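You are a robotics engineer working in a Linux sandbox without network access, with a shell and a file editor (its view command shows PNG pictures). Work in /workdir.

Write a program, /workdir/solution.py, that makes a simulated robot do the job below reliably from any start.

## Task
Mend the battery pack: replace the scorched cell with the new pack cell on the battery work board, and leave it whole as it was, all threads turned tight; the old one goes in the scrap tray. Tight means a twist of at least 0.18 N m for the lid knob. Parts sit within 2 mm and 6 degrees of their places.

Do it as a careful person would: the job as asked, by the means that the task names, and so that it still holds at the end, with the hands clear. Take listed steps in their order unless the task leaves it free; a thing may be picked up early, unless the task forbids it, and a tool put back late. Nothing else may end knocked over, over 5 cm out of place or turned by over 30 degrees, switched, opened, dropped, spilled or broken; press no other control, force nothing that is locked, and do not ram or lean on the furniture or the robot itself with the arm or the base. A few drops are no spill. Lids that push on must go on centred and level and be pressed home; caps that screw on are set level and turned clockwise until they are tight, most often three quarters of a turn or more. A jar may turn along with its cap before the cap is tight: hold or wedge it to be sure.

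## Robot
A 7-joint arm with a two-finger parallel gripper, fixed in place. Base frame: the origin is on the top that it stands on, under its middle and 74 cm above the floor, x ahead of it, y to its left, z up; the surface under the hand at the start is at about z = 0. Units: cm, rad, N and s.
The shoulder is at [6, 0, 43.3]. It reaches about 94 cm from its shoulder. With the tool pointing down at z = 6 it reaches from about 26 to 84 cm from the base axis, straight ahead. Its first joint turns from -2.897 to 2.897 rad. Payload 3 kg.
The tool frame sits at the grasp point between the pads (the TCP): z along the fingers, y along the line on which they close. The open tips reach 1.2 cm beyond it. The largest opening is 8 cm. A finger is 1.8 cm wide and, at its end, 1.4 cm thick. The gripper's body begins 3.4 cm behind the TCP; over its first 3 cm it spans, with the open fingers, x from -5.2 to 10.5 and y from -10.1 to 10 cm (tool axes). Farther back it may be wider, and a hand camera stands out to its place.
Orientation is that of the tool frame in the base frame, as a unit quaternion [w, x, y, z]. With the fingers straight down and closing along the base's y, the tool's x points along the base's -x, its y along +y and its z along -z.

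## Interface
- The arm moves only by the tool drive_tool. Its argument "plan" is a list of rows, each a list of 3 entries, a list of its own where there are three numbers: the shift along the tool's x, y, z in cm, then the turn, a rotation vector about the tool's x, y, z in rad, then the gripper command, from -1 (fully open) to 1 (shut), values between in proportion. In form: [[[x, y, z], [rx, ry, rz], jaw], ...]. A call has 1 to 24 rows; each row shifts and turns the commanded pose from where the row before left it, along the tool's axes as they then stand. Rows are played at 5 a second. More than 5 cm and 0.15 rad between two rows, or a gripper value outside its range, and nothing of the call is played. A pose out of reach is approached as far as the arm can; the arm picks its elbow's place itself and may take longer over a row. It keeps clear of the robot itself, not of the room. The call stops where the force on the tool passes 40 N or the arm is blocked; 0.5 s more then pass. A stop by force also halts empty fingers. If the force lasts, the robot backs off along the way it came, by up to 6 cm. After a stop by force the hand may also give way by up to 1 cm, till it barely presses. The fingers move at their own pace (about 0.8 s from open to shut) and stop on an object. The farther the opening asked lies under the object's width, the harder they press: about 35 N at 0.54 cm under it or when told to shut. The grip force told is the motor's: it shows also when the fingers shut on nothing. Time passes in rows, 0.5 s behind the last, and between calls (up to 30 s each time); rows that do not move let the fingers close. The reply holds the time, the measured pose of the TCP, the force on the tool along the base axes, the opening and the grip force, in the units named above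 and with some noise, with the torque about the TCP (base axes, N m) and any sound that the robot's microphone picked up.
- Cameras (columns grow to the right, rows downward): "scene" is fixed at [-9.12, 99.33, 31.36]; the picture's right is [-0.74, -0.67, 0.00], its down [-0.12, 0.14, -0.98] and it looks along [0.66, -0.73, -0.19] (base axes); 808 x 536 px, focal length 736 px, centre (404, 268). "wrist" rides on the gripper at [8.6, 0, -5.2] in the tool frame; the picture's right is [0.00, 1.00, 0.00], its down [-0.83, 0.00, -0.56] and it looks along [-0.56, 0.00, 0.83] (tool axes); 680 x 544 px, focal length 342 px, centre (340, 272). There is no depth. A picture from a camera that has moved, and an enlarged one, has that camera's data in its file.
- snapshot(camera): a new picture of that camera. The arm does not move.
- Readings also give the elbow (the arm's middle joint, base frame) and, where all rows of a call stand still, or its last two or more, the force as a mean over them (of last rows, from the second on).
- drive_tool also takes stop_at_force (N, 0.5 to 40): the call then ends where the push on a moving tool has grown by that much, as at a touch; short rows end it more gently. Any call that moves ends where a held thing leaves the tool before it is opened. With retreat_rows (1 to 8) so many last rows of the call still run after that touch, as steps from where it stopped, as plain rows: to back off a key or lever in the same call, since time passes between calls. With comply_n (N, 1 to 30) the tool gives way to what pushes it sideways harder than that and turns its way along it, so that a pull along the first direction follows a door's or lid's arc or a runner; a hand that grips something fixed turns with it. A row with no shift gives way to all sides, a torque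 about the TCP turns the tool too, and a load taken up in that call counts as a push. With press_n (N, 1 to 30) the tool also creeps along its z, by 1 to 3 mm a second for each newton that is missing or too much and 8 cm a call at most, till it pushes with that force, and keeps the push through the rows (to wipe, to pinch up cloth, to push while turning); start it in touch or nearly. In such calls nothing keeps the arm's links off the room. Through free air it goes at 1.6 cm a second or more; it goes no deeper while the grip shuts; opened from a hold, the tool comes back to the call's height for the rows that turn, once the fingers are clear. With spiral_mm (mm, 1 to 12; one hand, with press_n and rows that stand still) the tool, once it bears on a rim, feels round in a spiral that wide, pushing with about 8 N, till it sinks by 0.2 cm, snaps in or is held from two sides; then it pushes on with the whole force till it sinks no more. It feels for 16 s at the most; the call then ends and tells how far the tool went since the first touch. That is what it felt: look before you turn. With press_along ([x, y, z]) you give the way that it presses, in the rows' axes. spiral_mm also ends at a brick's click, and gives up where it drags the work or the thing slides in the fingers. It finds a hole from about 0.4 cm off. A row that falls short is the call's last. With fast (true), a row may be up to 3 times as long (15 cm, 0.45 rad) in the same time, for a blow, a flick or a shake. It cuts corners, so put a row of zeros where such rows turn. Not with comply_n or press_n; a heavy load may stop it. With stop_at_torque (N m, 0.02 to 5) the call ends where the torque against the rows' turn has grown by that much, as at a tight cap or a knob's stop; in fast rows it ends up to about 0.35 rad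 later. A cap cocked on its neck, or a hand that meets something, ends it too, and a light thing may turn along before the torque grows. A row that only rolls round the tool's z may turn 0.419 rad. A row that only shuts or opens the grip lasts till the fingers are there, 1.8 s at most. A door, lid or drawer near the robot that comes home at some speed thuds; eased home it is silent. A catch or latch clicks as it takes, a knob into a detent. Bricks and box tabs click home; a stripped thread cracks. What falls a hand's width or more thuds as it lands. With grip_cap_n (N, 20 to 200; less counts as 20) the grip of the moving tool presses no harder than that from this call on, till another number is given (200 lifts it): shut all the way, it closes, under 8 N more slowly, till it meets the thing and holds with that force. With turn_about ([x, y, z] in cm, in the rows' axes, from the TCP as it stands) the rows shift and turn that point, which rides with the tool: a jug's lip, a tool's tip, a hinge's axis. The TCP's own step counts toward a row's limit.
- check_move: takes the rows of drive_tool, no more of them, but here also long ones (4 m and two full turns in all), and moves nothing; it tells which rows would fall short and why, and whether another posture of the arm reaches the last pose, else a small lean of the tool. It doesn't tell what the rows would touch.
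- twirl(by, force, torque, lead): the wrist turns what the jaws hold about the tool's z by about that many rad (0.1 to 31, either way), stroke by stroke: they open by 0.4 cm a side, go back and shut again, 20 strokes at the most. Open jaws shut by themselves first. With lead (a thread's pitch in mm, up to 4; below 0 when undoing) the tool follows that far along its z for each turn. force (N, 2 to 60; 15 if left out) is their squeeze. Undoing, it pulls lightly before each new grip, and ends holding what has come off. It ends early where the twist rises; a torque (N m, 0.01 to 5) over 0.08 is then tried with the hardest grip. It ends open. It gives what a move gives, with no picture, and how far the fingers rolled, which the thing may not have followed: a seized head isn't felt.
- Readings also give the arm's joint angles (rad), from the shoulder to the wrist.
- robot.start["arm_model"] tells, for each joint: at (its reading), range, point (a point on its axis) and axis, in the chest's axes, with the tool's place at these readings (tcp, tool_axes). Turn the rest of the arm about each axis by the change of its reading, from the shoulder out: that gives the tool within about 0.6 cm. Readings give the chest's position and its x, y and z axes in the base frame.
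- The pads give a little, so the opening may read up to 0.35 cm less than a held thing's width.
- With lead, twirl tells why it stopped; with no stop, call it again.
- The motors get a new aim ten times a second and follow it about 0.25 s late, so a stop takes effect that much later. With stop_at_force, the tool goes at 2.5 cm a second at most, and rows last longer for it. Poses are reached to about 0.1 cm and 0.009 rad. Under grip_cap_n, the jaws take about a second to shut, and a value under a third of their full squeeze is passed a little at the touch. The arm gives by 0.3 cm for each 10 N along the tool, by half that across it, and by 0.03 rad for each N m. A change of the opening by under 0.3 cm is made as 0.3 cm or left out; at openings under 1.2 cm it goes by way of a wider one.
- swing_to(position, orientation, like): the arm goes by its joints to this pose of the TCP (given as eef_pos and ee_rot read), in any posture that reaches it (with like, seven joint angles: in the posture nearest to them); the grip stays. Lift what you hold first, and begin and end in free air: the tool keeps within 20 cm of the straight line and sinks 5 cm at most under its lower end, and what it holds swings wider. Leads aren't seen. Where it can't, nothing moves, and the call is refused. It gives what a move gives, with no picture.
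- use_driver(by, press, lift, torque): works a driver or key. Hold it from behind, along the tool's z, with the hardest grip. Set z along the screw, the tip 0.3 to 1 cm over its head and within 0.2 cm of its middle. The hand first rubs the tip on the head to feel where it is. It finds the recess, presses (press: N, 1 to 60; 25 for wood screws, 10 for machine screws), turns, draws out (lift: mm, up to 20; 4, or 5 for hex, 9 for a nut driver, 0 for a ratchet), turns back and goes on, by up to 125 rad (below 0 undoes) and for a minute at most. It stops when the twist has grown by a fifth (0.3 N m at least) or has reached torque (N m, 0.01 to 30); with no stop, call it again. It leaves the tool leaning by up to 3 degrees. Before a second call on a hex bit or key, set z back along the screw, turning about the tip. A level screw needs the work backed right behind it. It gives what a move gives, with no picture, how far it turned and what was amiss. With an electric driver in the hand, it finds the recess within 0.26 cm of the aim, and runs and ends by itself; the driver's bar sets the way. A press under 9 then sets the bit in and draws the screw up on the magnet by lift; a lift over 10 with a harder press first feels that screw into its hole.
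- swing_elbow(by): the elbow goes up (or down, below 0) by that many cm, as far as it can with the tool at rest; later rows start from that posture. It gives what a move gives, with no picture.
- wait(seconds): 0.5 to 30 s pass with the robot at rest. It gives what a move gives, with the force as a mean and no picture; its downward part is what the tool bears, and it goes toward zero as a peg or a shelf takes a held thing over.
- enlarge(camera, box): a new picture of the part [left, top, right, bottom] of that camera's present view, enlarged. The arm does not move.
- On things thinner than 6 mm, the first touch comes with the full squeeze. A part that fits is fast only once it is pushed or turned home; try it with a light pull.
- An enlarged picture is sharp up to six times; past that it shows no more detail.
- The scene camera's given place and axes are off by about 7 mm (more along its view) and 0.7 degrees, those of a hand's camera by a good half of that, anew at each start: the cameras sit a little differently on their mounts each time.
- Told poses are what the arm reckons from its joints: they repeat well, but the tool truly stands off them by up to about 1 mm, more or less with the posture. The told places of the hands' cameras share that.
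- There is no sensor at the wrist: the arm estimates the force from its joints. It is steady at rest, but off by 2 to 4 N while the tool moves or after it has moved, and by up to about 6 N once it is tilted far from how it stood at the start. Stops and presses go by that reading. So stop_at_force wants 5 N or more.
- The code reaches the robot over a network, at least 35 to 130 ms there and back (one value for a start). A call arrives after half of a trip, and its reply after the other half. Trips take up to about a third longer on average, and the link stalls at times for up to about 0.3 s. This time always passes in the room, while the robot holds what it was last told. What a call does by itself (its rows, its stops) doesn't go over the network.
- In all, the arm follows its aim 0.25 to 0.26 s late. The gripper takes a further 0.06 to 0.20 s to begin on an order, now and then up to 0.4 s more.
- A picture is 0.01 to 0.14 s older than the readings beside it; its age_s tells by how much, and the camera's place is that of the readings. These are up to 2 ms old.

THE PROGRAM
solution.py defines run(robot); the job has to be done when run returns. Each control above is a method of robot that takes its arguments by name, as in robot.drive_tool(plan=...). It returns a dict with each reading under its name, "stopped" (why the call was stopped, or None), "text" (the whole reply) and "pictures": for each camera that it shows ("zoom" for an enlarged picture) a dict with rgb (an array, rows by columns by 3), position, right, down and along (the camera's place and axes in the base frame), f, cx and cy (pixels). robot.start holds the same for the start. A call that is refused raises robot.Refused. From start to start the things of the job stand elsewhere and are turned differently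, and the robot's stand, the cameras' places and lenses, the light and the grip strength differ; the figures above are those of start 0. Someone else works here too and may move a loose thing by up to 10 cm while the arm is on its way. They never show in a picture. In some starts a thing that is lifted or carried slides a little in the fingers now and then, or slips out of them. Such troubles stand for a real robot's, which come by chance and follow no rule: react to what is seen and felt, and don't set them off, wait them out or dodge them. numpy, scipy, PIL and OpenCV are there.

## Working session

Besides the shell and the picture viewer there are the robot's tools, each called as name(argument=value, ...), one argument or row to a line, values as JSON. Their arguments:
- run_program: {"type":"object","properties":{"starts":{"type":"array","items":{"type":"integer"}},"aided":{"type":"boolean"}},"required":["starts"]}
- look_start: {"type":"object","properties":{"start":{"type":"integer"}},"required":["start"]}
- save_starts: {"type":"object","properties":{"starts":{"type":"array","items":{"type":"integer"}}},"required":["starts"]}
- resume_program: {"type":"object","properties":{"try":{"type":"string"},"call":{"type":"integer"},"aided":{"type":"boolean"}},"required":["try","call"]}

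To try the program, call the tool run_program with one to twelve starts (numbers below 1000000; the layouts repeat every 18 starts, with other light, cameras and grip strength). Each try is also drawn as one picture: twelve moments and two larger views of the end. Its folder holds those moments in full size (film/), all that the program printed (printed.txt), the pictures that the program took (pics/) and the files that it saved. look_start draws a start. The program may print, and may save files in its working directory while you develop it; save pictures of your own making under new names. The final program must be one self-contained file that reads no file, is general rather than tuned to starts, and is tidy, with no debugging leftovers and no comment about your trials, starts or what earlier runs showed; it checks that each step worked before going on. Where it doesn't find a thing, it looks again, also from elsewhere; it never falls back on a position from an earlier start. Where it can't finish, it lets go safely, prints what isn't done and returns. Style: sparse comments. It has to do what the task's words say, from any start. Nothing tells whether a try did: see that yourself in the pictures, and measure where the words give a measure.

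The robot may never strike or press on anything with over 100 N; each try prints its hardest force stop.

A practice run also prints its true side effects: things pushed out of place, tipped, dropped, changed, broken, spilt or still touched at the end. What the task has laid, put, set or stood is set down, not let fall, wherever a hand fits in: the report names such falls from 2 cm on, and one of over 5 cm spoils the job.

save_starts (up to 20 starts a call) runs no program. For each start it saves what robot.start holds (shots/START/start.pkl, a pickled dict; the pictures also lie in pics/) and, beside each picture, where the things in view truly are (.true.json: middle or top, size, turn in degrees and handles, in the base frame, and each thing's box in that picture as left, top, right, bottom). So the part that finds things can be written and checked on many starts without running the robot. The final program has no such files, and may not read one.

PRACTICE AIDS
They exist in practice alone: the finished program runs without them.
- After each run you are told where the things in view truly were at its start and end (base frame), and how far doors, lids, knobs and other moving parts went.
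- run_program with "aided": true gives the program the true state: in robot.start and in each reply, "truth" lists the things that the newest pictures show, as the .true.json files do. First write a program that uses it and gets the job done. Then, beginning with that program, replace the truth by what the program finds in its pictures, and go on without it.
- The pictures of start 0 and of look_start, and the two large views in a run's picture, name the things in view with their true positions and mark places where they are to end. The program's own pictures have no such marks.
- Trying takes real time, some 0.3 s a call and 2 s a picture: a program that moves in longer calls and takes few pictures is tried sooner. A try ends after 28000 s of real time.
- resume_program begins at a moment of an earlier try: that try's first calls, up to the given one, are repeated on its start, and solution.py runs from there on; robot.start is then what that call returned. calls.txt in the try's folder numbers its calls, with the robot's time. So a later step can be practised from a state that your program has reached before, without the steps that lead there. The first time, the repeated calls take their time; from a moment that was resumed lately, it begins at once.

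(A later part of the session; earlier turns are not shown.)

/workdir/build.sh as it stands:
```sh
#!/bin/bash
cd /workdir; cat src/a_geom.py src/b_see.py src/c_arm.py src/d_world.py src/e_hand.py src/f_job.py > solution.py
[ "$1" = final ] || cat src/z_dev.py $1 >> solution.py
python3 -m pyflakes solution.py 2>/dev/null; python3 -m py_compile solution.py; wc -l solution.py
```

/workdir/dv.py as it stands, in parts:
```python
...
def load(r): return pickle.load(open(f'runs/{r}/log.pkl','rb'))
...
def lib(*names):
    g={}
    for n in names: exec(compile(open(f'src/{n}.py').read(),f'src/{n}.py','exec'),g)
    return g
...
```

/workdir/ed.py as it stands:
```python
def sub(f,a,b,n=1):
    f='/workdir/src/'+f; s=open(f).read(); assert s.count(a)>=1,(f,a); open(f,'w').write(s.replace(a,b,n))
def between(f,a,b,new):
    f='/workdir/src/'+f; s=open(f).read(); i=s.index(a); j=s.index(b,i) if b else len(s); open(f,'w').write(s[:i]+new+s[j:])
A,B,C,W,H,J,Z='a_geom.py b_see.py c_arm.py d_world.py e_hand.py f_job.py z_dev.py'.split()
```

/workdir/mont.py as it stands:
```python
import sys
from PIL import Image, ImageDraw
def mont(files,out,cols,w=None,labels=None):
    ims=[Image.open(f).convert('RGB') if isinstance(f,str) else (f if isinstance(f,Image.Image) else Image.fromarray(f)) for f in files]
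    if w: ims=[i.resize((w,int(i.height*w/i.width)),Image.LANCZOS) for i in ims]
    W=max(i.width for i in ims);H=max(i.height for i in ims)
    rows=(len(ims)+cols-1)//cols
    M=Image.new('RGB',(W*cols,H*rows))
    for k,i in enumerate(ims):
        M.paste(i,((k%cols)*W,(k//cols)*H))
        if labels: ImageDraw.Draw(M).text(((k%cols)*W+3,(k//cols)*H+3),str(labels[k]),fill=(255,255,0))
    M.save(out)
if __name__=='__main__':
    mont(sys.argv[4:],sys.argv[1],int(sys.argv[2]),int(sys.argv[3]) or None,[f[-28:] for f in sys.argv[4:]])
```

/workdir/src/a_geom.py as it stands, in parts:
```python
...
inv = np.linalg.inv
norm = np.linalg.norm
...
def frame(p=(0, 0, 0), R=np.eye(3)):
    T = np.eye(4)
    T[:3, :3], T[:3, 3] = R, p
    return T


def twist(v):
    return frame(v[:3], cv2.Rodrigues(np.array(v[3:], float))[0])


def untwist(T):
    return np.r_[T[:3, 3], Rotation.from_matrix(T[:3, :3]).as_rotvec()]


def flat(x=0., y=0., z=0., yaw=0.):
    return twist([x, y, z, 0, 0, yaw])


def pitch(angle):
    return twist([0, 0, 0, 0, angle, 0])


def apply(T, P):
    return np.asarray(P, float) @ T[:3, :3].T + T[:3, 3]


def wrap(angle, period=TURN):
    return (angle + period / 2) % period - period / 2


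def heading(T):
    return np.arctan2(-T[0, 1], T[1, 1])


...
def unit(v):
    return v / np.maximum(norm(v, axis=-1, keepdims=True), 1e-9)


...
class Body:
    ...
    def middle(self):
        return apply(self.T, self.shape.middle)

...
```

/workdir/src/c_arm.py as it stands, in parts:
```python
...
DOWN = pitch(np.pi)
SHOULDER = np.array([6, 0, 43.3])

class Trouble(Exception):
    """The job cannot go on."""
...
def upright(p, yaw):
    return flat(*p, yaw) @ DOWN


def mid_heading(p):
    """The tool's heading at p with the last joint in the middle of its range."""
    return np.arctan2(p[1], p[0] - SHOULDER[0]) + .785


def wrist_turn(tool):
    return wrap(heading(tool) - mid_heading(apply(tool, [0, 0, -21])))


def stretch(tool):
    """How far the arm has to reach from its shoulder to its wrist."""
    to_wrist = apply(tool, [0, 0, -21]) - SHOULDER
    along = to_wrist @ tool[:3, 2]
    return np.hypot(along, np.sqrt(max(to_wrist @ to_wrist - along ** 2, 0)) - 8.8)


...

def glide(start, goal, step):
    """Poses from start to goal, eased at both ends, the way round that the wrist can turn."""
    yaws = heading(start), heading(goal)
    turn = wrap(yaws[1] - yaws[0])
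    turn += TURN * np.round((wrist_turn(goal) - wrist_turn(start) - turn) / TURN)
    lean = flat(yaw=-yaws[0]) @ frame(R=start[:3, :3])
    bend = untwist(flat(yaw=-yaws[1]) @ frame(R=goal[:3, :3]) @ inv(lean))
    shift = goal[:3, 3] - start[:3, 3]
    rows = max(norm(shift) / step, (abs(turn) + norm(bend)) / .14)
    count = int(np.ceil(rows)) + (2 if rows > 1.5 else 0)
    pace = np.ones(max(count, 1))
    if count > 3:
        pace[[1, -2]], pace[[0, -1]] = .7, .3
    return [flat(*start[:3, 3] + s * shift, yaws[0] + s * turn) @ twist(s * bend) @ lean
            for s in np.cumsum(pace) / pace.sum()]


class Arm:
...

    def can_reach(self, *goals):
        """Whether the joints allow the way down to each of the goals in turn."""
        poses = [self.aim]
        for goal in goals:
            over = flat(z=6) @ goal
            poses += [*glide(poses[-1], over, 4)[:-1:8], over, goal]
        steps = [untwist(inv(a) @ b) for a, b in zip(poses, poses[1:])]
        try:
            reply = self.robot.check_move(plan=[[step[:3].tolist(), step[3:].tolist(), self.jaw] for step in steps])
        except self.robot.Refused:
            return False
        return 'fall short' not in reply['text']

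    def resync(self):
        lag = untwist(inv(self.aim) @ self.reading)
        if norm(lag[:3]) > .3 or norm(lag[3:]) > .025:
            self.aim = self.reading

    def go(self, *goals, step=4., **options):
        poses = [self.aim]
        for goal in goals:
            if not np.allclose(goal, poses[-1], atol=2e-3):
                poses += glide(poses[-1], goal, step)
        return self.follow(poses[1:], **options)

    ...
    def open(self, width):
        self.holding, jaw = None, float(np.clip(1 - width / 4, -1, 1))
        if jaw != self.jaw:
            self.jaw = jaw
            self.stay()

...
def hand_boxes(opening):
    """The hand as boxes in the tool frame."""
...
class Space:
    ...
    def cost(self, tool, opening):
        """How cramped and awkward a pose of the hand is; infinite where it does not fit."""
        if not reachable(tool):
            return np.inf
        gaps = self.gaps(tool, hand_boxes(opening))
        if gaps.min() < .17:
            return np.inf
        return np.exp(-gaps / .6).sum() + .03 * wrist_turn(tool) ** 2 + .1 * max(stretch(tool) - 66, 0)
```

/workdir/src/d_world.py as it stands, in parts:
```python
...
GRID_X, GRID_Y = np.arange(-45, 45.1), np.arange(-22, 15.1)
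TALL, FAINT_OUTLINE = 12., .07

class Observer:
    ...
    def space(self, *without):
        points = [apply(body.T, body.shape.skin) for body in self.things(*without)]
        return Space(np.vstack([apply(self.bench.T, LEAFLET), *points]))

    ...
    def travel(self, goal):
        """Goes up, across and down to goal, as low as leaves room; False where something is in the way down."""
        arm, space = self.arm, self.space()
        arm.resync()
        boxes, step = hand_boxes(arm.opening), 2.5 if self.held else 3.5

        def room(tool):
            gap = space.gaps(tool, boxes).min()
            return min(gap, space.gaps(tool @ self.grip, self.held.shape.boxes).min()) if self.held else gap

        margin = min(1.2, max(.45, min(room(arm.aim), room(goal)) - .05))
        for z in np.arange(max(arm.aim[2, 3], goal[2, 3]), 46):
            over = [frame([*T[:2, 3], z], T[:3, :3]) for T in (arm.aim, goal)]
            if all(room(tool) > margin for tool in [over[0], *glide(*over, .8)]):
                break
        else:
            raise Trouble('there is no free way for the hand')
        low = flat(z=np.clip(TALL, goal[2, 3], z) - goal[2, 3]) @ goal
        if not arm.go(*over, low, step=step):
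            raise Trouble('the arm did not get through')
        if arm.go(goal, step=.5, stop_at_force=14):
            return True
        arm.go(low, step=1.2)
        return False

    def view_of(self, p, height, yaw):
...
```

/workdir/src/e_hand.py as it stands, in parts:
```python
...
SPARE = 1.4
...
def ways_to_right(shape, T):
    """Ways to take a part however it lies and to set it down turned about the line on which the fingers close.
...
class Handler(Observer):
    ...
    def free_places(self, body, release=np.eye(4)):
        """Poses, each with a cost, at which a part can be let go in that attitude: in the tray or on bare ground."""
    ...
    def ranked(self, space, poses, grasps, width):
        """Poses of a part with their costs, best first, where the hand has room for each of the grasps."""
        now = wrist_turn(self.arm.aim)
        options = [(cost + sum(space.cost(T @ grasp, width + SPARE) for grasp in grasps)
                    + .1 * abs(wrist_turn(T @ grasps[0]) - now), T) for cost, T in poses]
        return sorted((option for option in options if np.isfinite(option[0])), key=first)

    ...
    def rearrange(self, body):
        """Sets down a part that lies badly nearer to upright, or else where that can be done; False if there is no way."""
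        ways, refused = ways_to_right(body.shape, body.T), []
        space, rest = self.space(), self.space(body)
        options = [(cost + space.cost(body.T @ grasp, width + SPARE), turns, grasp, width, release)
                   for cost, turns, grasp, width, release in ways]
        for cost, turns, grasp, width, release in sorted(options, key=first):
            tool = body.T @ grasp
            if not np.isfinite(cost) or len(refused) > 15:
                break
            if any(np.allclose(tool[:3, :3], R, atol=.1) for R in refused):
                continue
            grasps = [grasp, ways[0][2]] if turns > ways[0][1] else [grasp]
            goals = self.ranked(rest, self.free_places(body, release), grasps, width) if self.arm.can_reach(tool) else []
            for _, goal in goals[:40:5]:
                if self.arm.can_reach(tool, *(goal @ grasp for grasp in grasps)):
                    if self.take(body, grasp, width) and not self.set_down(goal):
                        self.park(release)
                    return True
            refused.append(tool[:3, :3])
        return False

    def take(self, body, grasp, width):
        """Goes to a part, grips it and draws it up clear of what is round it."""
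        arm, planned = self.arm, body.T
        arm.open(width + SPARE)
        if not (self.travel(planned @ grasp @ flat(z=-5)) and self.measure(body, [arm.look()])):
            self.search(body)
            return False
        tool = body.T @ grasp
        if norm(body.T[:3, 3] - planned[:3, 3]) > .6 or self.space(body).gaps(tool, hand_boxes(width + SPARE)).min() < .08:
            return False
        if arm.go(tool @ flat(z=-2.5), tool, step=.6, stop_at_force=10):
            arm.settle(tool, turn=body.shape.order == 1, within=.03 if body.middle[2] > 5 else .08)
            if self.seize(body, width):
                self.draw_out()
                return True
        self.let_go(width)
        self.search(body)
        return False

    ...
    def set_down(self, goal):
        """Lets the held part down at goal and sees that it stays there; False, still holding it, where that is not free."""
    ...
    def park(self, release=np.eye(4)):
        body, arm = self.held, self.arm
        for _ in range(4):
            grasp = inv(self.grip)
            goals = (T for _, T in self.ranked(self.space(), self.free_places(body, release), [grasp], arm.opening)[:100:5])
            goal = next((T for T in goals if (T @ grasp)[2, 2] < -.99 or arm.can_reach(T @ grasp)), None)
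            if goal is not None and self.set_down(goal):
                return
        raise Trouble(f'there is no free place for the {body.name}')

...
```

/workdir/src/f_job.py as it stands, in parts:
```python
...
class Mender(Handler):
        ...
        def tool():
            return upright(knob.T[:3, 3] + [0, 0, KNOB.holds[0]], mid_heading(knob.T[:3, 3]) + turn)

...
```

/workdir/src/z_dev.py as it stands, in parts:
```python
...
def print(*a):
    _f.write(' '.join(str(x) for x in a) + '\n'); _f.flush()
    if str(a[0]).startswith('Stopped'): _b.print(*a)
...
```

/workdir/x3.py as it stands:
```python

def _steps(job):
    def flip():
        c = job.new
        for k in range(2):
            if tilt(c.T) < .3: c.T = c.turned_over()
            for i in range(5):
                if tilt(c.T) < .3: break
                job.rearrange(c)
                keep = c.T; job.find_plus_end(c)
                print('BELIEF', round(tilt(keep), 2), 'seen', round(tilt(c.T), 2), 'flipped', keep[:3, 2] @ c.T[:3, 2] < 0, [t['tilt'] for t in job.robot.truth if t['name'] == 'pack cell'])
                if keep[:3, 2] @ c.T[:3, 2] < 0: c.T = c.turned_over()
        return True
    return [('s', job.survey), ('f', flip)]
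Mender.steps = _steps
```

```bash
cd /workdir && cp -r src old/src_013 && cat > t20.py <<'E'
import pickle,numpy as np
from dv import lib
g=lib('a_geom','b_see','c_arm'); globals().update({k:v for k,v in g.items() if not k.startswith('__')})
np.set_printoptions(suppress=True,precision=2,linewidth=200)
m=pickle.load(open('shots/0/start.pkl','rb'))['arm_model']
def fk(q):
    T=np.eye(4)
    for a,p,q0,qi in zip(m['axis'],m['point'],m['at'],q):
        T=T@flat(*p)@twist([0,0,0,*(unit(np.array(a))*(qi-q0))])@flat(*-np.array(p))
    return flat(z=43.3)@T@frame(m['tcp'],Rotation.from_matrix(np.array(m['tool_axes']).T).as_matrix())
def ik(goal):
    p=goal[:3,3]; U=upright(p,heading(goal)); az=np.arctan2(p[1],p[0]-6)
    q=np.array([az,.5,0,2.2,0,.5,-.785-wrist_turn(U)]); idx=[0,1,3,4,5,6]
    for T in [U]*3+glide(U,goal,1):
        for _ in range(4):
            e=untwist(inv(fk(q))@T); J=np.stack([untwist(inv(fk(q))@fk(q+1e-4*np.eye(7)[i]))/1e-4 for i in idx],1)
            d=np.linalg.lstsq(J,e,rcond=None)[0]; q[idx]+=d*min(1,.3/max(abs(d).max(),1e-9))
    return q,norm(untwist(inv(fk(q))@goal))
def posture(tool):
    to_hand=apply(tool,[0,0,-21])-SHOULDER
    forearm=to_hand*[1,1,0]
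    for _ in range(4):
        spoke=unit(forearm@tool[:3,:2])
        to_wrist=to_hand-8.8*tool[:3,:2]@spoke
        reach=norm(to_wrist)
        slope=np.arcsin(to_wrist[2]/reach)-np.arccos(min((reach**2+476)/(78.6*reach),1))-.21
        forearm=np.r_[unit(to_wrist[:2])*np.cos(slope),np.sin(slope)]
    return reach,np.arccos(forearm@tool[:3,2]),wrap(np.arctan2(-spoke[1],-spoke[0])-.785)
for r in (35,45,55,65):
  for lean in (.52,.79,1.05):
    for yaw in (0,.8,1.57,2.2,2.7,3.14):
        T=flat(r+6,0,3,yaw)@pitch(lean)@DOWN
        q,e=ik(T); print(r,lean,yaw,T[:3,2],q[[3,4,5]],'turn %.2f'%(-.785-q[6]),'err %.2f'%e,'|',np.array(posture(T)),'%.1f'%stretch(T))
E
python3 t20.py
```

```text
35 0.52 0 [-0.5   0.   -0.87] [ 2.38 -0.    0.61] turn -0.79 err 0.00 | [41.74  0.61 -0.79] 41.7
35 0.52 0.8 [-0.35 -0.36 -0.87] [2.66 0.76 0.01] turn 0.43 err 6.19 | [40.61  0.57 -0.7 ] 39.5
35 0.52 1.57 [-0.   -0.5  -0.87] [ 2.55  1.32 -0.17] turn 1.53 err 6.48 | [39.39  0.52 -0.79] 34.5
35 0.52 2.2 [ 0.29 -0.4  -0.87] [ 2.61  0.89 -0.68] turn 1.75 err 0.00 | [38.07  0.52 -0.82] 31.1
35 0.52 2.7 [ 0.45 -0.21 -0.87] [ 2.7   0.38 -0.99] turn 1.96 err 0.00 | [37.07  0.54 -0.8 ] 30.7
35 0.52 3.14 [ 0.5  -0.   -0.87] [ 2.71  0.   -1.1 ] turn 2.36 err 0.00 | [36.75  0.55 -0.79] 31.4
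35 0.79 0 [-0.71  0.   -0.7 ] [ 2.17 -0.    0.98] turn -0.79 err 0.00 | [47.78  0.99 -0.79] 47.8
35 0.79 0.8 [-0.49 -0.51 -0.7 ] [2.69 0.77 0.03] turn 0.38 err 8.56 | [45.34  0.91 -0.68] 44.5
35 0.79 1.57 [-0.   -0.71 -0.7 ] [ 2.57  1.33 -0.15] turn 1.43 err 9.98 | [40.78  0.8  -0.77] 37.2
35 0.79 2.2 [ 0.42 -0.57 -0.7 ] [ 2.47  1.17 -0.88] turn 1.80 err 0.00 | [37.01  0.82 -0.9 ] 31.7
35 0.79 2.7 [ 0.64 -0.3  -0.7 ] [ 2.6   0.54 -1.31] turn 1.91 err 0.00 | [33.93  0.92 -0.9 ] 30.8
35 0.79 3.14 [ 0.71 -0.   -0.7 ] [ 2.61  0.   -1.49] turn 2.35 err 0.00 | [32.58  0.99 -0.79] 32.6
35 1.05 0 [-0.87  0.   -0.5 ] [ 1.94 -0.    1.32] turn -0.79 err 0.00 | [53.65  1.33 -0.79] 53.7
35 1.05 0.8 [-0.6  -0.62 -0.5 ] [2.76 0.17 0.03] turn -0.13 err 10.44 | [50.41  1.22 -0.67] 49.7
35 1.05 1.57 [-0.   -0.87 -0.5 ] [ 2.59  1.33 -0.13] turn 1.31 err 13.25 | [43.62  1.06 -0.77] 40.7
35 1.05 2.2 [ 0.51 -0.7  -0.5 ] [ 2.3   1.38 -1.08] turn 1.87 err 0.00 | [37.86  1.09 -0.96] 33.4
35 1.05 2.7 [ 0.78 -0.37 -0.5 ] [ 2.46  0.7  -1.56] turn 1.87 err 0.00 | [33.15  1.28 -1.  ] 30.7
35 1.05 3.14 [ 0.87 -0.   -0.5 ] [ 2.45  0.   -1.79] turn 2.35 err 0.00 | [30.68  1.44 -0.79] 30.7
45 0.52 0 [-0.5   0.   -0.87] [ 2.04 -0.    0.82] turn -0.79 err 0.00 | [50.97  0.83 -0.79] 51.0
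45 0.52 0.8 [-0.35 -0.36 -0.87] [ 2.12 -0.51  0.73] turn -0.53 err 0.00 | [49.04  0.74 -0.53] 48.4
45 0.52 1.57 [-0.   -0.5  -0.87] [ 2.23 -1.2   0.56] turn -0.44 err 0.00 | [46.03  0.56 -0.47] 42.8
45 0.52 2.2 [ 0.29 -0.4  -0.87] [ 2.27 -1.91  0.45] turn -0.48 err 0.00 | [45.39  0.44 -0.57] 38.8
45 0.52 2.7 [ 0.45 -0.21 -0.87] [ 2.25 -2.53  0.37] turn -0.58 err 0.00 | [45.32  0.37 -0.61] 37.6
45 0.52 3.14 [ 0.5  -0.   -0.87] [ 2.51  0.   -0.81] turn 2.36 err 0.00 | [45.77  0.33 -0.78] 37.7
45 0.79 0 [-0.71  0.   -0.7 ] [ 1.79 -0.    1.21] turn -0.79 err 0.00 | [57.07  1.22 -0.79] 57.1
45 0.79 0.8 [-0.49 -0.51 -0.7 ] [ 1.92 -0.51  1.08] turn -0.55 err 0.00 | [53.97  1.08 -0.55] 53.4
45 0.79 1.57 [-0.   -0.71 -0.7 ] [ 2.16 -1.2   0.85] turn -0.53 err 0.00 | [47.92  0.85 -0.54] 45.1
45 0.79 2.2 [ 0.42 -0.57 -0.7 ] [ 2.3  -1.95  0.75] turn -0.65 err 0.00 | [44.06  0.75 -0.67] 39.0
45 0.79 2.7 [ 0.64 -0.3  -0.7 ] [ 2.37 -2.58  0.74] turn -0.74 err 0.00 | [41.83  0.74 -0.75] 37.7
45 0.79 3.14 [ 0.71 -0.   -0.7 ] [ 2.44  0.   -1.2 ] turn 2.36 err 0.00 | [41.08  0.75 -0.78] 39.7
45 1.05 0 [-0.87  0.   -0.5 ] [ 1.5  -0.    1.58] turn -0.79 err 0.00 | [62.89  1.59 -0.79] 62.9
45 1.05 0.8 [-0.6  -0.62 -0.5 ] [ 1.7  -0.51  1.4 ] turn -0.56 err 0.00 | [58.92  1.41 -0.55] 58.4
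45 1.05 1.57 [-0.   -0.87 -0.5 ] [ 2.06 -1.17  1.12] turn -0.58 err 0.00 | [50.64  1.12 -0.58] 48.2
45 1.05 2.2 [ 0.51 -0.7  -0.5 ] [ 2.29 -1.89  1.04] turn -0.75 err 0.00 | [44.28  1.04 -0.76] 40.2
45 1.05 2.7 [ 0.78 -0.37 -0.5 ] [ 2.43 -2.54  1.11] turn -0.83 err 0.00 | [40.02  1.11 -0.84] 37.6
45 1.05 3.14 [ 0.87 -0.   -0.5 ] [ 2.31  0.   -1.52] turn 2.36 err 0.00 | [38.27  1.18 -0.79] 38.3
55 0.52 0 [-0.5   0.   -0.87] [ 1.62 -0.    1.06] turn -0.79 err 0.00 | [60.45  1.07 -0.79] 60.4
55 0.52 0.8 [-0.35 -0.36 -0.87] [ 1.74 -0.42  0.92] turn -0.40 err 0.00 | [58.04  0.93 -0.4 ] 57.7
55 0.52 1.57 [-0.   -0.5  -0.87] [ 1.94 -0.98  0.64] turn -0.18 err 0.00 | [53.51  0.64 -0.19] 51.7
55 0.52 2.2 [ 0.29 -0.4  -0.87] [ 2.01 -1.61  0.42] turn -0.14 err 0.00 | [52.52  0.42 -0.27] 47.2
55 0.52 2.7 [ 0.45 -0.21 -0.87] [ 1.96 -2.23  0.24] turn -0.23 err 0.00 | [53.89  0.23 -0.44] 45.6
55 0.52 3.14 [ 0.5  -0.   -0.87] [ 2.24  0.   -0.56] turn 2.36 err 0.00 | [55.12  0.11 -0.78] 45.4
55 0.79 0 [-0.71  0.   -0.7 ] [ 1.26 -0.    1.49] turn -0.79 err 0.00 | [66.57  1.5  -0.79] 66.6
55 0.79 0.8 [-0.49 -0.51 -0.7 ] [ 1.49 -0.47  1.28] turn -0.43 err 0.00 | [62.93  1.29 -0.43] 62.6
55 0.79 1.57 [-0.   -0.71 -0.7 ] [ 1.85 -1.08  0.92] turn -0.31 err 0.00 | [55.62  0.92 -0.32] 53.7
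55 0.79 2.2 [ 0.42 -0.57 -0.7 ] [ 2.02 -1.81  0.69] turn -0.41 err 0.00 | [51.49  0.69 -0.44] 47.1
55 0.79 2.7 [ 0.64 -0.3  -0.7 ] [ 2.07 -2.49  0.57] turn -0.57 err 0.00 | [50.18  0.57 -0.58] 45.4
55 0.79 3.14 [ 0.71 -0.   -0.7 ] [ 2.2   0.   -0.94] turn 2.36 err 0.00 | [50.13  0.53 -0.78] 46.5
55 1.05 0 [-0.87  0.   -0.5 ] [ 0.44 -0.    2.11] turn -0.79 err 0.20 | [72.33  2.1  -0.79] 72.3
55 1.05 0.8 [-0.6  -0.62 -0.5 ] [ 1.17 -0.52  1.64] turn -0.41 err 0.00 | [67.69  1.65 -0.41] 67.4
55 1.05 1.57 [-0.   -0.87 -0.5 ] [ 1.73 -1.13  1.19] turn -0.38 err 0.00 | [58.17  1.19 -0.39] 56.4
55 1.05 2.2 [ 0.51 -0.7  -0.5 ] [ 2.02 -1.86  0.97] turn -0.54 err 0.00 | [51.46  0.97 -0.56] 47.9
55 1.05 2.7 [ 0.78 -0.37 -0.5 ] [ 2.15 -2.53  0.94] turn -0.69 err 0.00 | [47.94  0.94 -0.7 ] 45.4
55 1.05 3.14 [ 0.87 -0.   -0.5 ] [ 2.09  0.   -1.26] turn 2.36 err 0.00 | [46.78  0.94 -0.78] 46.8
65 0.52 0 [-0.5   0.   -0.87] [ 0.94 -0.    1.41] turn -0.79 err 0.00 | [70.07  1.41 -0.79] 70.1
65 0.52 0.8 [-0.35 -0.36 -0.87] [ 1.19 -0.36  1.18] turn -0.28 err 0.00 | [67.33  1.19 -0.28] 67.2
65 0.52 1.57 [-0.   -0.5  -0.87] [ 1.55 -0.79  0.77] turn 0.06 err 0.00 | [61.73  0.78  0.06] 60.8
65 0.52 2.2 [ 0.29 -0.4  -0.87] [ 1.7  -1.27  0.44] turn 0.23 err 0.00 | [59.14  0.44  0.15] 56.1
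65 0.52 2.7 [ 0.45 -0.21 -0.87] [ 1.68 -1.71  0.18] turn 0.32 err 0.00 | [62.78  0.23 -0.32] 54.2
65 0.52 3.14 [ 0.5  -0.   -0.87] [ 1.91  0.   -0.32] turn 2.36 err 0.00 | [64.67  0.15 -0.78] 53.9
65 0.79 0 [-0.71  0.   -0.7 ] [ 0.32 -0.    1.93] turn -0.79 err 3.60 | [76.2   1.9  -0.79] 76.2
65 0.79 0.8 [-0.49 -0.51 -0.7 ] [ 0.5  -0.45  1.71] turn -0.22 err 0.00 | [72.03  1.73 -0.21] 72.0
65 0.79 1.57 [-0.   -0.71 -0.7 ] [ 1.44 -0.96  1.02] turn -0.09 err 0.00 | [63.72  1.03 -0.09] 62.7
65 0.79 2.2 [ 0.42 -0.57 -0.7 ] [ 1.7  -1.61  0.65] turn -0.13 err 0.00 | [59.    0.66 -0.17] 55.8
65 0.79 2.7 [ 0.64 -0.3  -0.7 ] [ 1.71 -2.29  0.42] turn -0.31 err 0.00 | [58.56  0.42 -0.37] 53.7
65 0.79 3.14 [ 0.71 -0.   -0.7 ] [ 1.9   0.   -0.69] turn 2.36 err 0.00 | [59.48  0.3  -0.78] 54.2
65 1.05 0 [-0.87  0.   -0.5 ] [ 0.32 -0.    2.08] turn -0.79 err 7.11 | [81.91  2.14 -0.79] 81.9
65 1.05 0.8 [-0.6  -0.62 -0.5 ] [ 0.54 -0.52  1.88] turn -0.24 err 3.99 | [76.69  1.95 -0.22] 76.6
65 1.05 1.57 [-0.   -0.87 -0.5 ] [ 1.29 -1.08  1.28] turn -0.16 err 0.00 | [66.02  1.28 -0.16] 65.0
65 1.05 2.2 [ 0.51 -0.7  -0.5 ] [ 1.69 -1.77  0.91] turn -0.32 err 0.00 | [59.    0.92 -0.34] 56.3
65 1.05 2.7 [ 0.78 -0.37 -0.5 ] [ 1.81 -2.47  0.76] turn -0.54 err 0.00 | [56.3   0.76 -0.54] 53.7
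65 1.05 3.14 [ 0.87 -0.   -0.5 ] [ 1.79  0.   -1.  ] turn 2.36 err 0.00 | [55.78  0.71 -0.78] 55.8
```

```bash
cd /workdir && python3 - <<'E'
from ed import *
between(C,'def wrist_turn(tool):','def glide(','''def leans(tool):
    return tool[2, 2] > -.955


def posture(tool):
    """With the elbow up: the reach from shoulder to wrist, the wrist's bend and the last joint's turn from its middle."""
    to_hand = apply(tool, [0, 0, -21]) - SHOULDER
    forearm = to_hand * [1, 1, 0]
    for _ in range(4 if leans(tool) else 1):
        spoke = unit(forearm @ tool[:3, :2])
        to_wrist = to_hand - 8.8 * tool[:3, :2] @ spoke
        reach = norm(to_wrist)
        slope = np.arcsin(to_wrist[2] / reach) - np.arccos(min((reach ** 2 + 476) / (78.6 * reach), 1)) - .21
        forearm = np.r_[unit(to_wrist[:2]) * np.cos(slope), np.sin(slope)]
    bend = np.arctan2(forearm @ tool[:3, :2] @ spoke, forearm @ tool[:3, 2])
    return reach, bend, wrap(np.arctan2(-spoke[1], -spoke[0]) - .785)


def wrist_turn(tool):
    return posture(tool)[2]


def straightened(tool):
    """The upright pose from which the wrist bends into a leaning one without turning its last joint."""
    return upright(tool[:3, 3], mid_heading(tool[:3, 3]) + wrist_turn(tool)) if leans(tool) else tool


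def awkwardness(tool):
    """How hard a pose is for the arm; infinite where it is out of reach."""
    reach, bend, turn = posture(tool)
    swing = abs(wrap(heading(tool) - mid_heading(tool[:3, 3]) - turn)) * leans(tool)
    if not (24 < reach < 70 and bend > (.35 if leans(tool) else -.45) and abs(turn) < 2.72 and swing < 1.9):
        return np.inf
    return .03 * turn ** 2 + .1 * max(reach - 66, 0) + .2 * swing ** 2


def reachable(tool):
    return np.isfinite(awkwardness(tool))


''')
between(C,'    def can_reach(','    def resync(','''    def raise_elbow(self):
        if abs(self.reply['joint angles'][4]) > .25:
            with suppress(self.robot.Refused):
                self.reply = self.robot.swing_elbow(by=30)
            self.resync()

''')
sub(C,'''        if not reachable(tool):
            return np.inf
        gaps = self.gaps(tool, hand_boxes(opening))
        if gaps.min() < .17:
            return np.inf
        return np.exp(-gaps / .6).sum() + .03 * wrist_turn(tool) ** 2 + .1 * max(stretch(tool) - 66, 0)
''','''        cost = awkwardness(tool)
        if np.isinf(cost):
            return cost
        gaps = self.gaps(tool, hand_boxes(opening))
        return cost + np.exp(-gaps / .6).sum() if gaps.min() > .17 else np.inf
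''')
between(W,'        for z in np.arange(max(arm.aim[2, 3]','        if arm.go(goal, step=.5','''        for z in np.arange(max(arm.aim[2, 3], goal[2, 3]), 46):
            start, end = (frame([*T[:2, 3], z], T[:3, :3]) for T in (arm.aim, goal))
            way = [start, straightened(start), straightened(end), end]
            if all(room(tool) > margin for a, b in zip(way, way[1:]) for tool in [a, *glide(a, b, .8)]):
                break
        else:
            raise Trouble('there is no free way for the hand')
        low = flat(z=np.clip(TALL, goal[2, 3], z) - goal[2, 3]) @ goal
        through = arm.go(*way[:3], step=step)
        if through:
            arm.raise_elbow()
        if not (through and arm.go(end, low, step=step)):
            raise Trouble('the arm did not get through')
''')
between(H,'        ways, refused = ways_to_right','    def take(','''        ways, space, rest = ways_to_right(body.shape, body.T), self.space(), self.space(body)
        options = [(cost + space.cost(body.T @ grasp, width + SPARE), turns, grasp, width, release)
                   for cost, turns, grasp, width, release in ways]
        for cost, turns, grasp, width, release in sorted(options, key=first):
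            if np.isinf(cost):
                break
            grasps = [grasp, ways[0][2]] if turns > ways[0][1] else [grasp]
            for _, goal in self.ranked(rest, self.free_places(body, release), grasps, width)[:1]:
                if self.take(body, grasp, width) and not self.set_down(goal):
                    self.park(release)
                return True
        return False

''')
between(H,'            grasp = inv(self.grip)\n            goals = (T','        raise Trouble(f\'there is no free place','''            goals = self.ranked(self.space(), self.free_places(body, release), [inv(self.grip)], arm.opening)
            if goals and self.set_down(goals[0][1]):
                return
''')
sub(W,'TALL, FAINT_OUTLINE = 12., .07','TALL, FAINT_OUTLINE = 12., .05')
E
grep -n "stretch\|can_reach" src/*.py; ./build.sh x3.py; cat > t21.py <<'E'
import numpy as np,time
from dv import lib
g=lib('a_geom','b_see','c_arm'); globals().update({k:v for k,v in g.items() if not k.startswith('__')})
np.set_printoptions(suppress=True,precision=2,linewidth=200)
for r in (20,24,28,35,45,60,75,80):
    print(r,[np.array(posture(upright([6+r,0,z],.3))).round(2) for z in (3,12,30)])
for r in (25,35,45,55,65,75):
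  for lean in (.26,.35,.52,.79,1.05,-.52,-.79,-1.05):
    print(r,lean,np.array([awkwardness(flat(r+6,0,3,yaw+np.pi*(lean<0))@pitch(lean)@DOWN) for yaw in np.arange(-3.14,3.2,.3927)]))
T=upright([50,0,3],0);t=time.time()
for i in range(1000): awkwardness(T)
print(time.time()-t)
E
python3 t21.py
```

```text
1717 solution.py
20 [array([22.31, -0.67, -0.48]), array([15.22, -0.32, -0.48]), array([13.59,  1.06, -0.48])]
24 [array([24.57, -0.52, -0.49]), array([18.36, -0.21, -0.49]), array([17.04,  0.87, -0.49])]
28 [array([27.22, -0.39, -0.48]), array([21.79, -0.11, -0.48]), array([20.69,  0.76, -0.48])]
35 [array([32.54, -0.2 , -0.49]), array([28.15,  0.03, -0.49]), array([27.31,  0.68, -0.49])]
45 [array([41.02,  0.03, -0.48]), array([37.64,  0.21, -0.48]), array([37.01,  0.69, -0.48])]
60 [array([54.72,  0.37, -0.48]), array([52.23,  0.49, -0.48]), array([51.78,  0.83, -0.48])]
75 [array([68.96,  0.81, -0.48]), array([67.  ,  0.87, -0.48]), array([66.65,  1.12, -0.48])]
80 [array([73.77,  1.1 , -0.48]), array([71.94,  1.18, -0.48]), array([71.62,  1.38, -0.48])]
25 0.26 [ inf  inf  inf  inf 0.14 0.1  0.06 0.04 0.02 0.01 0.   0.   0.01  inf  inf  inf  inf]
25 0.35 [inf inf inf inf inf inf inf inf inf inf inf inf inf inf inf inf inf]
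25 0.52 [ inf  inf  inf  inf  inf 0.44 0.2  0.07 0.02 0.08 0.22 0.47  inf  inf  inf  inf  inf]
25 0.79 [ inf  inf  inf  inf 0.66 0.35 0.16 0.05 0.02 0.05 0.16 0.37 0.68  inf  inf  inf  inf]
25 1.05 [ inf  inf  inf  inf 0.62 0.32 0.14 0.05 0.02 0.05 0.14 0.33 0.64  inf  inf  inf  inf]
25 -0.52 [ inf  inf  inf  inf  inf 0.64 0.39 0.24 0.17 0.2  0.33 0.56  inf  inf  inf  inf  inf]
25 -0.79 [ inf  inf  inf  inf 0.85 0.52 0.31 0.2  0.17 0.2  0.3  0.49 0.79  inf  inf  inf  inf]
25 -1.05 [ inf  inf  inf  inf 0.8  0.48 0.29 0.19 0.17 0.2  0.29 0.47 0.76  inf  inf  inf  inf]
35 0.26 [ inf  inf  inf 0.2  0.15 0.1  0.07 0.04 0.02 0.01 0.   0.   0.01 0.03  inf  inf  inf]
35 0.35 [ inf  inf  inf  inf  inf 0.31 0.14 0.05 0.02 0.05 0.13 0.31  inf  inf  inf  inf  inf]
35 0.52 [ inf  inf  inf  inf 0.52 0.27 0.12 0.04 0.02 0.04 0.11 0.27 0.52  inf  inf  inf  inf]
35 0.79 [ inf  inf  inf  inf 0.5  0.26 0.12 0.04 0.02 0.04 0.11 0.25 0.5   inf  inf  inf  inf]
35 1.05 [ inf  inf  inf  inf 0.5  0.26 0.11 0.04 0.02 0.04 0.1  0.25 0.5   inf  inf  inf  inf]
35 -0.52 [ inf  inf  inf  inf 0.67 0.41 0.25 0.18 0.17 0.2  0.28 0.43 0.67  inf  inf  inf  inf]
35 -0.79 [ inf  inf  inf  inf 0.65 0.39 0.24 0.18 0.17 0.2  0.27 0.42 0.65  inf  inf  inf  inf]
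35 -1.05 [ inf  inf  inf  inf 0.65 0.39 0.24 0.18 0.17 0.2  0.27 0.42 0.65  inf  inf  inf  inf]
45 0.26 [0.17  inf  inf 0.21 0.15 0.1  0.07 0.04 0.02 0.01 0.   0.   0.01 0.03 0.06 0.11 0.17]
45 0.35 [ inf  inf  inf  inf 0.33 0.17 0.08 0.04 0.02 0.02 0.06 0.14 0.29  inf  inf  inf  inf]
45 0.52 [ inf  inf  inf 0.62 0.35 0.18 0.09 0.04 0.02 0.03 0.07 0.15 0.32 0.6   inf  inf  inf]
45 0.79 [ inf  inf  inf 0.68 0.38 0.2  0.09 0.04 0.02 0.03 0.07 0.17 0.36 0.66  inf  inf  inf]
45 1.05 [ inf  inf  inf 0.72 0.4  0.2  0.09 0.04 0.02 0.03 0.07 0.18 0.39 0.72  inf  inf  inf]
45 -0.52 [ inf  inf  inf 0.72 0.44 0.27 0.19 0.16 0.17 0.2  0.26 0.36 0.53 0.79  inf  inf  inf]
45 -0.79 [ inf  inf  inf 0.8  0.48 0.29 0.2  0.16 0.17 0.2  0.26 0.37 0.56 0.84  inf  inf  inf]
45 -1.05 [ inf  inf  inf 0.85 0.51 0.3  0.2  0.16 0.17 0.2  0.26 0.38 0.57 0.88  inf  inf  inf]
55 0.26 [0.17  inf  inf 0.21 0.15 0.11 0.07 0.04 0.02 0.01 0.   0.   0.01 0.03 0.07 0.11 0.17]
55 0.35 [ inf  inf  inf 0.35 0.21 0.12 0.07 0.04 0.02 0.02 0.03 0.07 0.14 0.28  inf  inf  inf]
55 0.52 [ inf  inf  inf 0.44 0.25 0.14 0.07 0.04 0.02 0.02 0.04 0.09 0.19 0.38  inf  inf  inf]
55 0.79 [ inf  inf  inf 0.53 0.29 0.15 0.08 0.04 0.08 0.02 0.04 0.11 0.25 0.49  inf  inf  inf]
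55 1.05 [ inf  inf  inf 0.59 0.32 0.16 0.26  inf  inf  inf 0.22 0.12 0.28 0.56  inf  inf  inf]
55 -0.52 [ inf  inf  inf 0.47 0.28 0.19 0.15 0.15 0.17 0.2   inf  inf  inf  inf  inf  inf  inf]
55 -0.79 [ inf  inf  inf 0.6  0.35 0.22 0.16 0.15 0.22 0.2  0.26  inf  inf  inf  inf  inf  inf]
55 -1.05 [ inf  inf  inf 0.68 0.39 0.22 0.34  inf  inf  inf  inf  inf  inf 0.77  inf  inf  inf]
65 0.26 [0.17  inf  inf 0.21 0.16 0.11 0.07 0.04 0.02 0.01 0.   0.   0.02 0.04 0.07 0.11 0.17]
65 0.35 [ inf  inf  inf 0.23 0.16 0.11 0.06 0.04 0.05 0.01 0.01 0.03 0.07 0.12  inf  inf  inf]
65 0.52 [ inf  inf 0.52 0.3  0.19 0.11 0.21 0.37  inf 0.35 0.16 0.05 0.11 0.21 0.44  inf  inf]
65 0.79 [ inf  inf 0.7  0.4  0.22 0.33  inf  inf  inf  inf  inf 0.27 0.16 0.34 0.65  inf  inf]
65 1.05 [ inf  inf  inf 0.46 0.24  inf  inf  inf  inf  inf  inf  inf 0.18 0.42  inf  inf  inf]
65 -0.52 [ inf  inf 0.51 0.27 0.17 0.13 0.26 0.47  inf 0.55  inf  inf  inf  inf  inf  inf  inf]
65 -0.79 [ inf  inf 0.74 0.42 0.24 0.36  inf  inf  inf  inf  inf  inf  inf  inf  inf  inf  inf]
65 -1.05 [ inf  inf  inf 0.51 0.27  inf  inf  inf  inf  inf  inf  inf  inf  inf  inf  inf  inf]
75 0.26 [0.17  inf  inf 0.37 0.49  inf  inf  inf  inf  inf  inf  inf 0.34 0.19 0.09 0.11 0.17]
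75 0.35 [ inf  inf 0.26 0.35 0.51  inf  inf  inf  inf  inf  inf  inf 0.4  0.21 0.09  inf  inf]
75 0.52 [ inf  inf 0.32 0.38  inf  inf  inf  inf  inf  inf  inf  inf  inf 0.25 0.18  inf  inf]
75 0.79 [ inf  inf 0.5  0.48  inf  inf  inf  inf  inf  inf  inf  inf  inf 0.39 0.42  inf  inf]
75 1.05 [ inf  inf 0.64 0.62  inf  inf  inf  inf  inf  inf  inf  inf  inf 0.54 0.58  inf  inf]
75 -0.52 [ inf  inf 0.2  0.28  inf  inf  inf  inf  inf  inf  inf  inf  inf 0.46 0.36  inf  inf]
75 -0.79 [ inf  inf 0.48 0.45  inf  inf  inf  inf  inf  inf  inf  inf  inf  inf  inf  inf  inf]
75 -1.05 [ inf  inf 0.67 0.62  inf  inf  inf  inf  inf  inf  inf  inf  inf  inf  inf  inf  inf]
0.0375826358795166
```

```bash
cd /workdir && python3 - <<'E'
from ed import *
between(C,'def straightened(tool):','def reachable(','''def straightened(tool):
    """The upright pose from which the wrist bends into a leaning one without turning its last joint."""
    p = [*apply(tool, WRIST)[:2], tool[2, 3]]
    return upright(p, mid_heading(p) + wrist_turn(tool)) if leans(tool) else tool


def awkwardness(tool):
    """How hard a pose is for the arm; infinite where it is out of reach."""
    reach, bend, turn = posture(tool)
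    swing = abs(wrap(heading(tool) - mid_heading(apply(tool, WRIST)) - turn)) if leans(tool) else 0
    if not (24 < reach < 70 and bend > (.15 + .1 * swing if leans(tool) else -.45) and abs(turn) < 2.72 and swing < 2.1):
        return np.inf
    return .03 * turn ** 2 + .1 * max(reach - 66, 0) + .2 * swing ** 2


''')
sub(C,"to_hand = apply(tool, [0, 0, -21]) - SHOULDER","to_hand = apply(tool, WRIST) - SHOULDER")
sub(C,"SHOULDER = np.array([6, 0, 43.3])","SHOULDER, WRIST = np.array([6, 0, 43.3]), np.array([0, 0, -21])")
E
./build.sh x3.py; python3 t21.py | grep "^[478]5\|^80"; python3 - <<'E'
import json,glob,numpy as np
for k in range(18):
    d={}
    for f in glob.glob(f'/workdir/shots/{k}/pics/*.true.json'):
        t=json.load(open(f)); t=t['things'] if isinstance(t,dict) and 'things' in t else t
        for x in t:
            p=x.get('centre') or x.get('middle') or x.get('top')
            if p: d[x['name']]=round(float(np.hypot(p[0]-6,p[1])))
    print(k,d)
E
```

```text
1718 solution.py
45 [array([41.02,  0.03, -0.48]), array([37.64,  0.21, -0.48]), array([37.01,  0.69, -0.48])]
75 [array([68.96,  0.81, -0.48]), array([67.  ,  0.87, -0.48]), array([66.65,  1.12, -0.48])]
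80 [array([73.77,  1.1 , -0.48]), array([71.94,  1.18, -0.48]), array([71.62,  1.38, -0.48])]
45 0.26 [0.17  inf  inf 0.21 0.15 0.1  0.07 0.04 0.02 0.01 0.   0.   0.01 0.03 0.06 0.11 0.17]
45 0.35 [ inf  inf  inf  inf 0.25 0.13 0.07 0.03 0.02 0.02 0.04 0.09 0.22  inf  inf  inf  inf]
45 0.52 [ inf  inf 0.79 0.47 0.25 0.12 0.06 0.03 0.02 0.02 0.04 0.1  0.22 0.45 0.78  inf  inf]
45 0.79 [ inf  inf 0.8  0.46 0.23 0.12 0.06 0.03 0.02 0.02 0.04 0.09 0.21 0.44 0.8   inf  inf]
45 1.05 [ inf  inf 0.8  0.44 0.22 0.11 0.05 0.03 0.02 0.02 0.03 0.08 0.2  0.44 0.81  inf  inf]
45 -0.52 [ inf  inf 0.9  0.58 0.34 0.21 0.16 0.15 0.17 0.19 0.24 0.3  0.43 0.65 0.96  inf  inf]
45 -0.79 [ inf  inf 0.93 0.57 0.34 0.21 0.16 0.15 0.17 0.19 0.23 0.29 0.41 0.62 0.96  inf  inf]
45 -1.05 [ inf  inf 0.95 0.58 0.33 0.21 0.16 0.15 0.17 0.19 0.22 0.28 0.39 0.6  0.95  inf  inf]
75 0.26 [0.17  inf  inf 0.37 0.49  inf  inf  inf  inf  inf  inf  inf 0.34 0.19 0.09 0.11 0.17]
75 0.35 [0.17  inf 0.25 0.34 0.5   inf  inf  inf  inf  inf  inf  inf 0.39 0.2  0.07 0.1  0.17]
75 0.52 [ inf  inf 0.28 0.34  inf  inf  inf  inf  inf  inf  inf  inf  inf 0.22 0.15  inf  inf]
75 0.79 [ inf  inf 0.42 0.41  inf  inf  inf  inf  inf  inf  inf  inf  inf 0.32 0.33  inf  inf]
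75 1.05 [ inf  inf 0.51 0.52  inf  inf  inf  inf  inf  inf  inf  inf  inf 0.44 0.45  inf  inf]
75 -0.52 [ inf  inf 0.16 0.25  inf  inf  inf  inf  inf  inf  inf  inf  inf 0.43 0.32  inf  inf]
75 -0.79 [ inf  inf 0.39 0.38  inf  inf  inf  inf  inf  inf  inf  inf  inf  inf  inf  inf  inf]
75 -1.05 [ inf  inf 0.54 0.52  inf  inf  inf  inf  inf  inf  inf  inf  inf  inf  inf  inf  inf]
0 {'pack cell': 51, 'pack lid': 54, 'lid knob': 49, 'scorched cell': 52, 'scrap': 41, 'scrap tray': 41, 'cell case': 54, 'battery work board': 50}
1 {'pack cell': 62, 'pack lid': 59, 'lid knob': 65, 'scorched cell': 61, 'scrap': 76, 'battery pack leaflet': 45, 'battery work board': 56}
2 {'pack cell': 67, 'pack lid': 63, 'lid knob': 69, 'scorched cell': 65, 'scrap': 77, 'battery pack leaflet': 53, 'cell case': 63, 'battery work board': 60}
3 {'pack cell': 65, 'pack lid': 61, 'lid knob': 67, 'scorched cell': 63, 'scrap': 80, 'battery pack leaflet': 56, 'battery work board': 59, 'cell case': 61}
4 {'pack cell': 62, 'pack lid': 59, 'lid knob': 65, 'scorched cell': 61, 'scrap': 76, 'grey work t-shirt': 42}
5 {'pack cell': 62, 'pack lid': 59, 'lid knob': 65, 'scorched cell': 61, 'scrap': 76, 'battery pack leaflet': 46}
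6 {'pack cell': 56, 'pack lid': 52, 'lid knob': 58, 'scorched cell': 54, 'scrap': 71, 'battery pack leaflet': 49, 'battery work board': 50, 'cell case': 52}
7 {'pack cell': 56, 'pack lid': 52, 'lid knob': 58, 'scorched cell': 54, 'scrap': 71, 'battery pack leaflet': 48}
8 {'pack cell': 71, 'pack lid': 67, 'lid knob': 73, 'scorched cell': 69, 'scrap': 85, 'grey work t-shirt': 39}
9 {'pack cell': 62, 'pack lid': 58, 'lid knob': 64, 'scorched cell': 60, 'scrap': 77, 'battery pack leaflet': 53, 'battery work board': 56}
10 {'pack cell': 64, 'pack lid': 60, 'lid knob': 66, 'scorched cell': 62, 'scrap': 74, 'cell case': 60, 'battery work board': 58, 'battery pack leaflet': 54}
11 {'pack cell': 64, 'pack lid': 60, 'lid knob': 66, 'scorched cell': 62, 'scrap': 79, 'battery pack leaflet': 51, 'battery work board': 58, 'cell case': 60}
12 {'pack cell': 49, 'pack lid': 59, 'lid knob': 65, 'scrap': 76, 'battery pack leaflet': 49}
13 {'pack cell': 62, 'pack lid': 58, 'lid knob': 64, 'scorched cell': 60, 'scrap': 77}
14 {'pack cell': 56, 'pack lid': 52, 'lid knob': 58, 'scorched cell': 54, 'scrap': 70, 'battery pack leaflet': 40, 'battery work board': 49, 'cell case': 52}
15 {'pack cell': 53, 'pack lid': 49, 'lid knob': 55, 'scorched cell': 51, 'scrap': 62, 'battery pack leaflet': 37, 'battery work board': 46, 'cell case': 49, 'scrap tray': 62}
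16 {'pack cell': 58, 'pack lid': 55, 'lid knob': 60, 'scorched cell': 57, 'scrap': 72, 'grey work t-shirt': 45}
17 {'pack cell': 62, 'pack lid': 59, 'lid knob': 65, 'scorched cell': 61, 'scrap': 76}
```

```bash
cd /workdir && ./build.sh
```

```text
1703 solution.py
```

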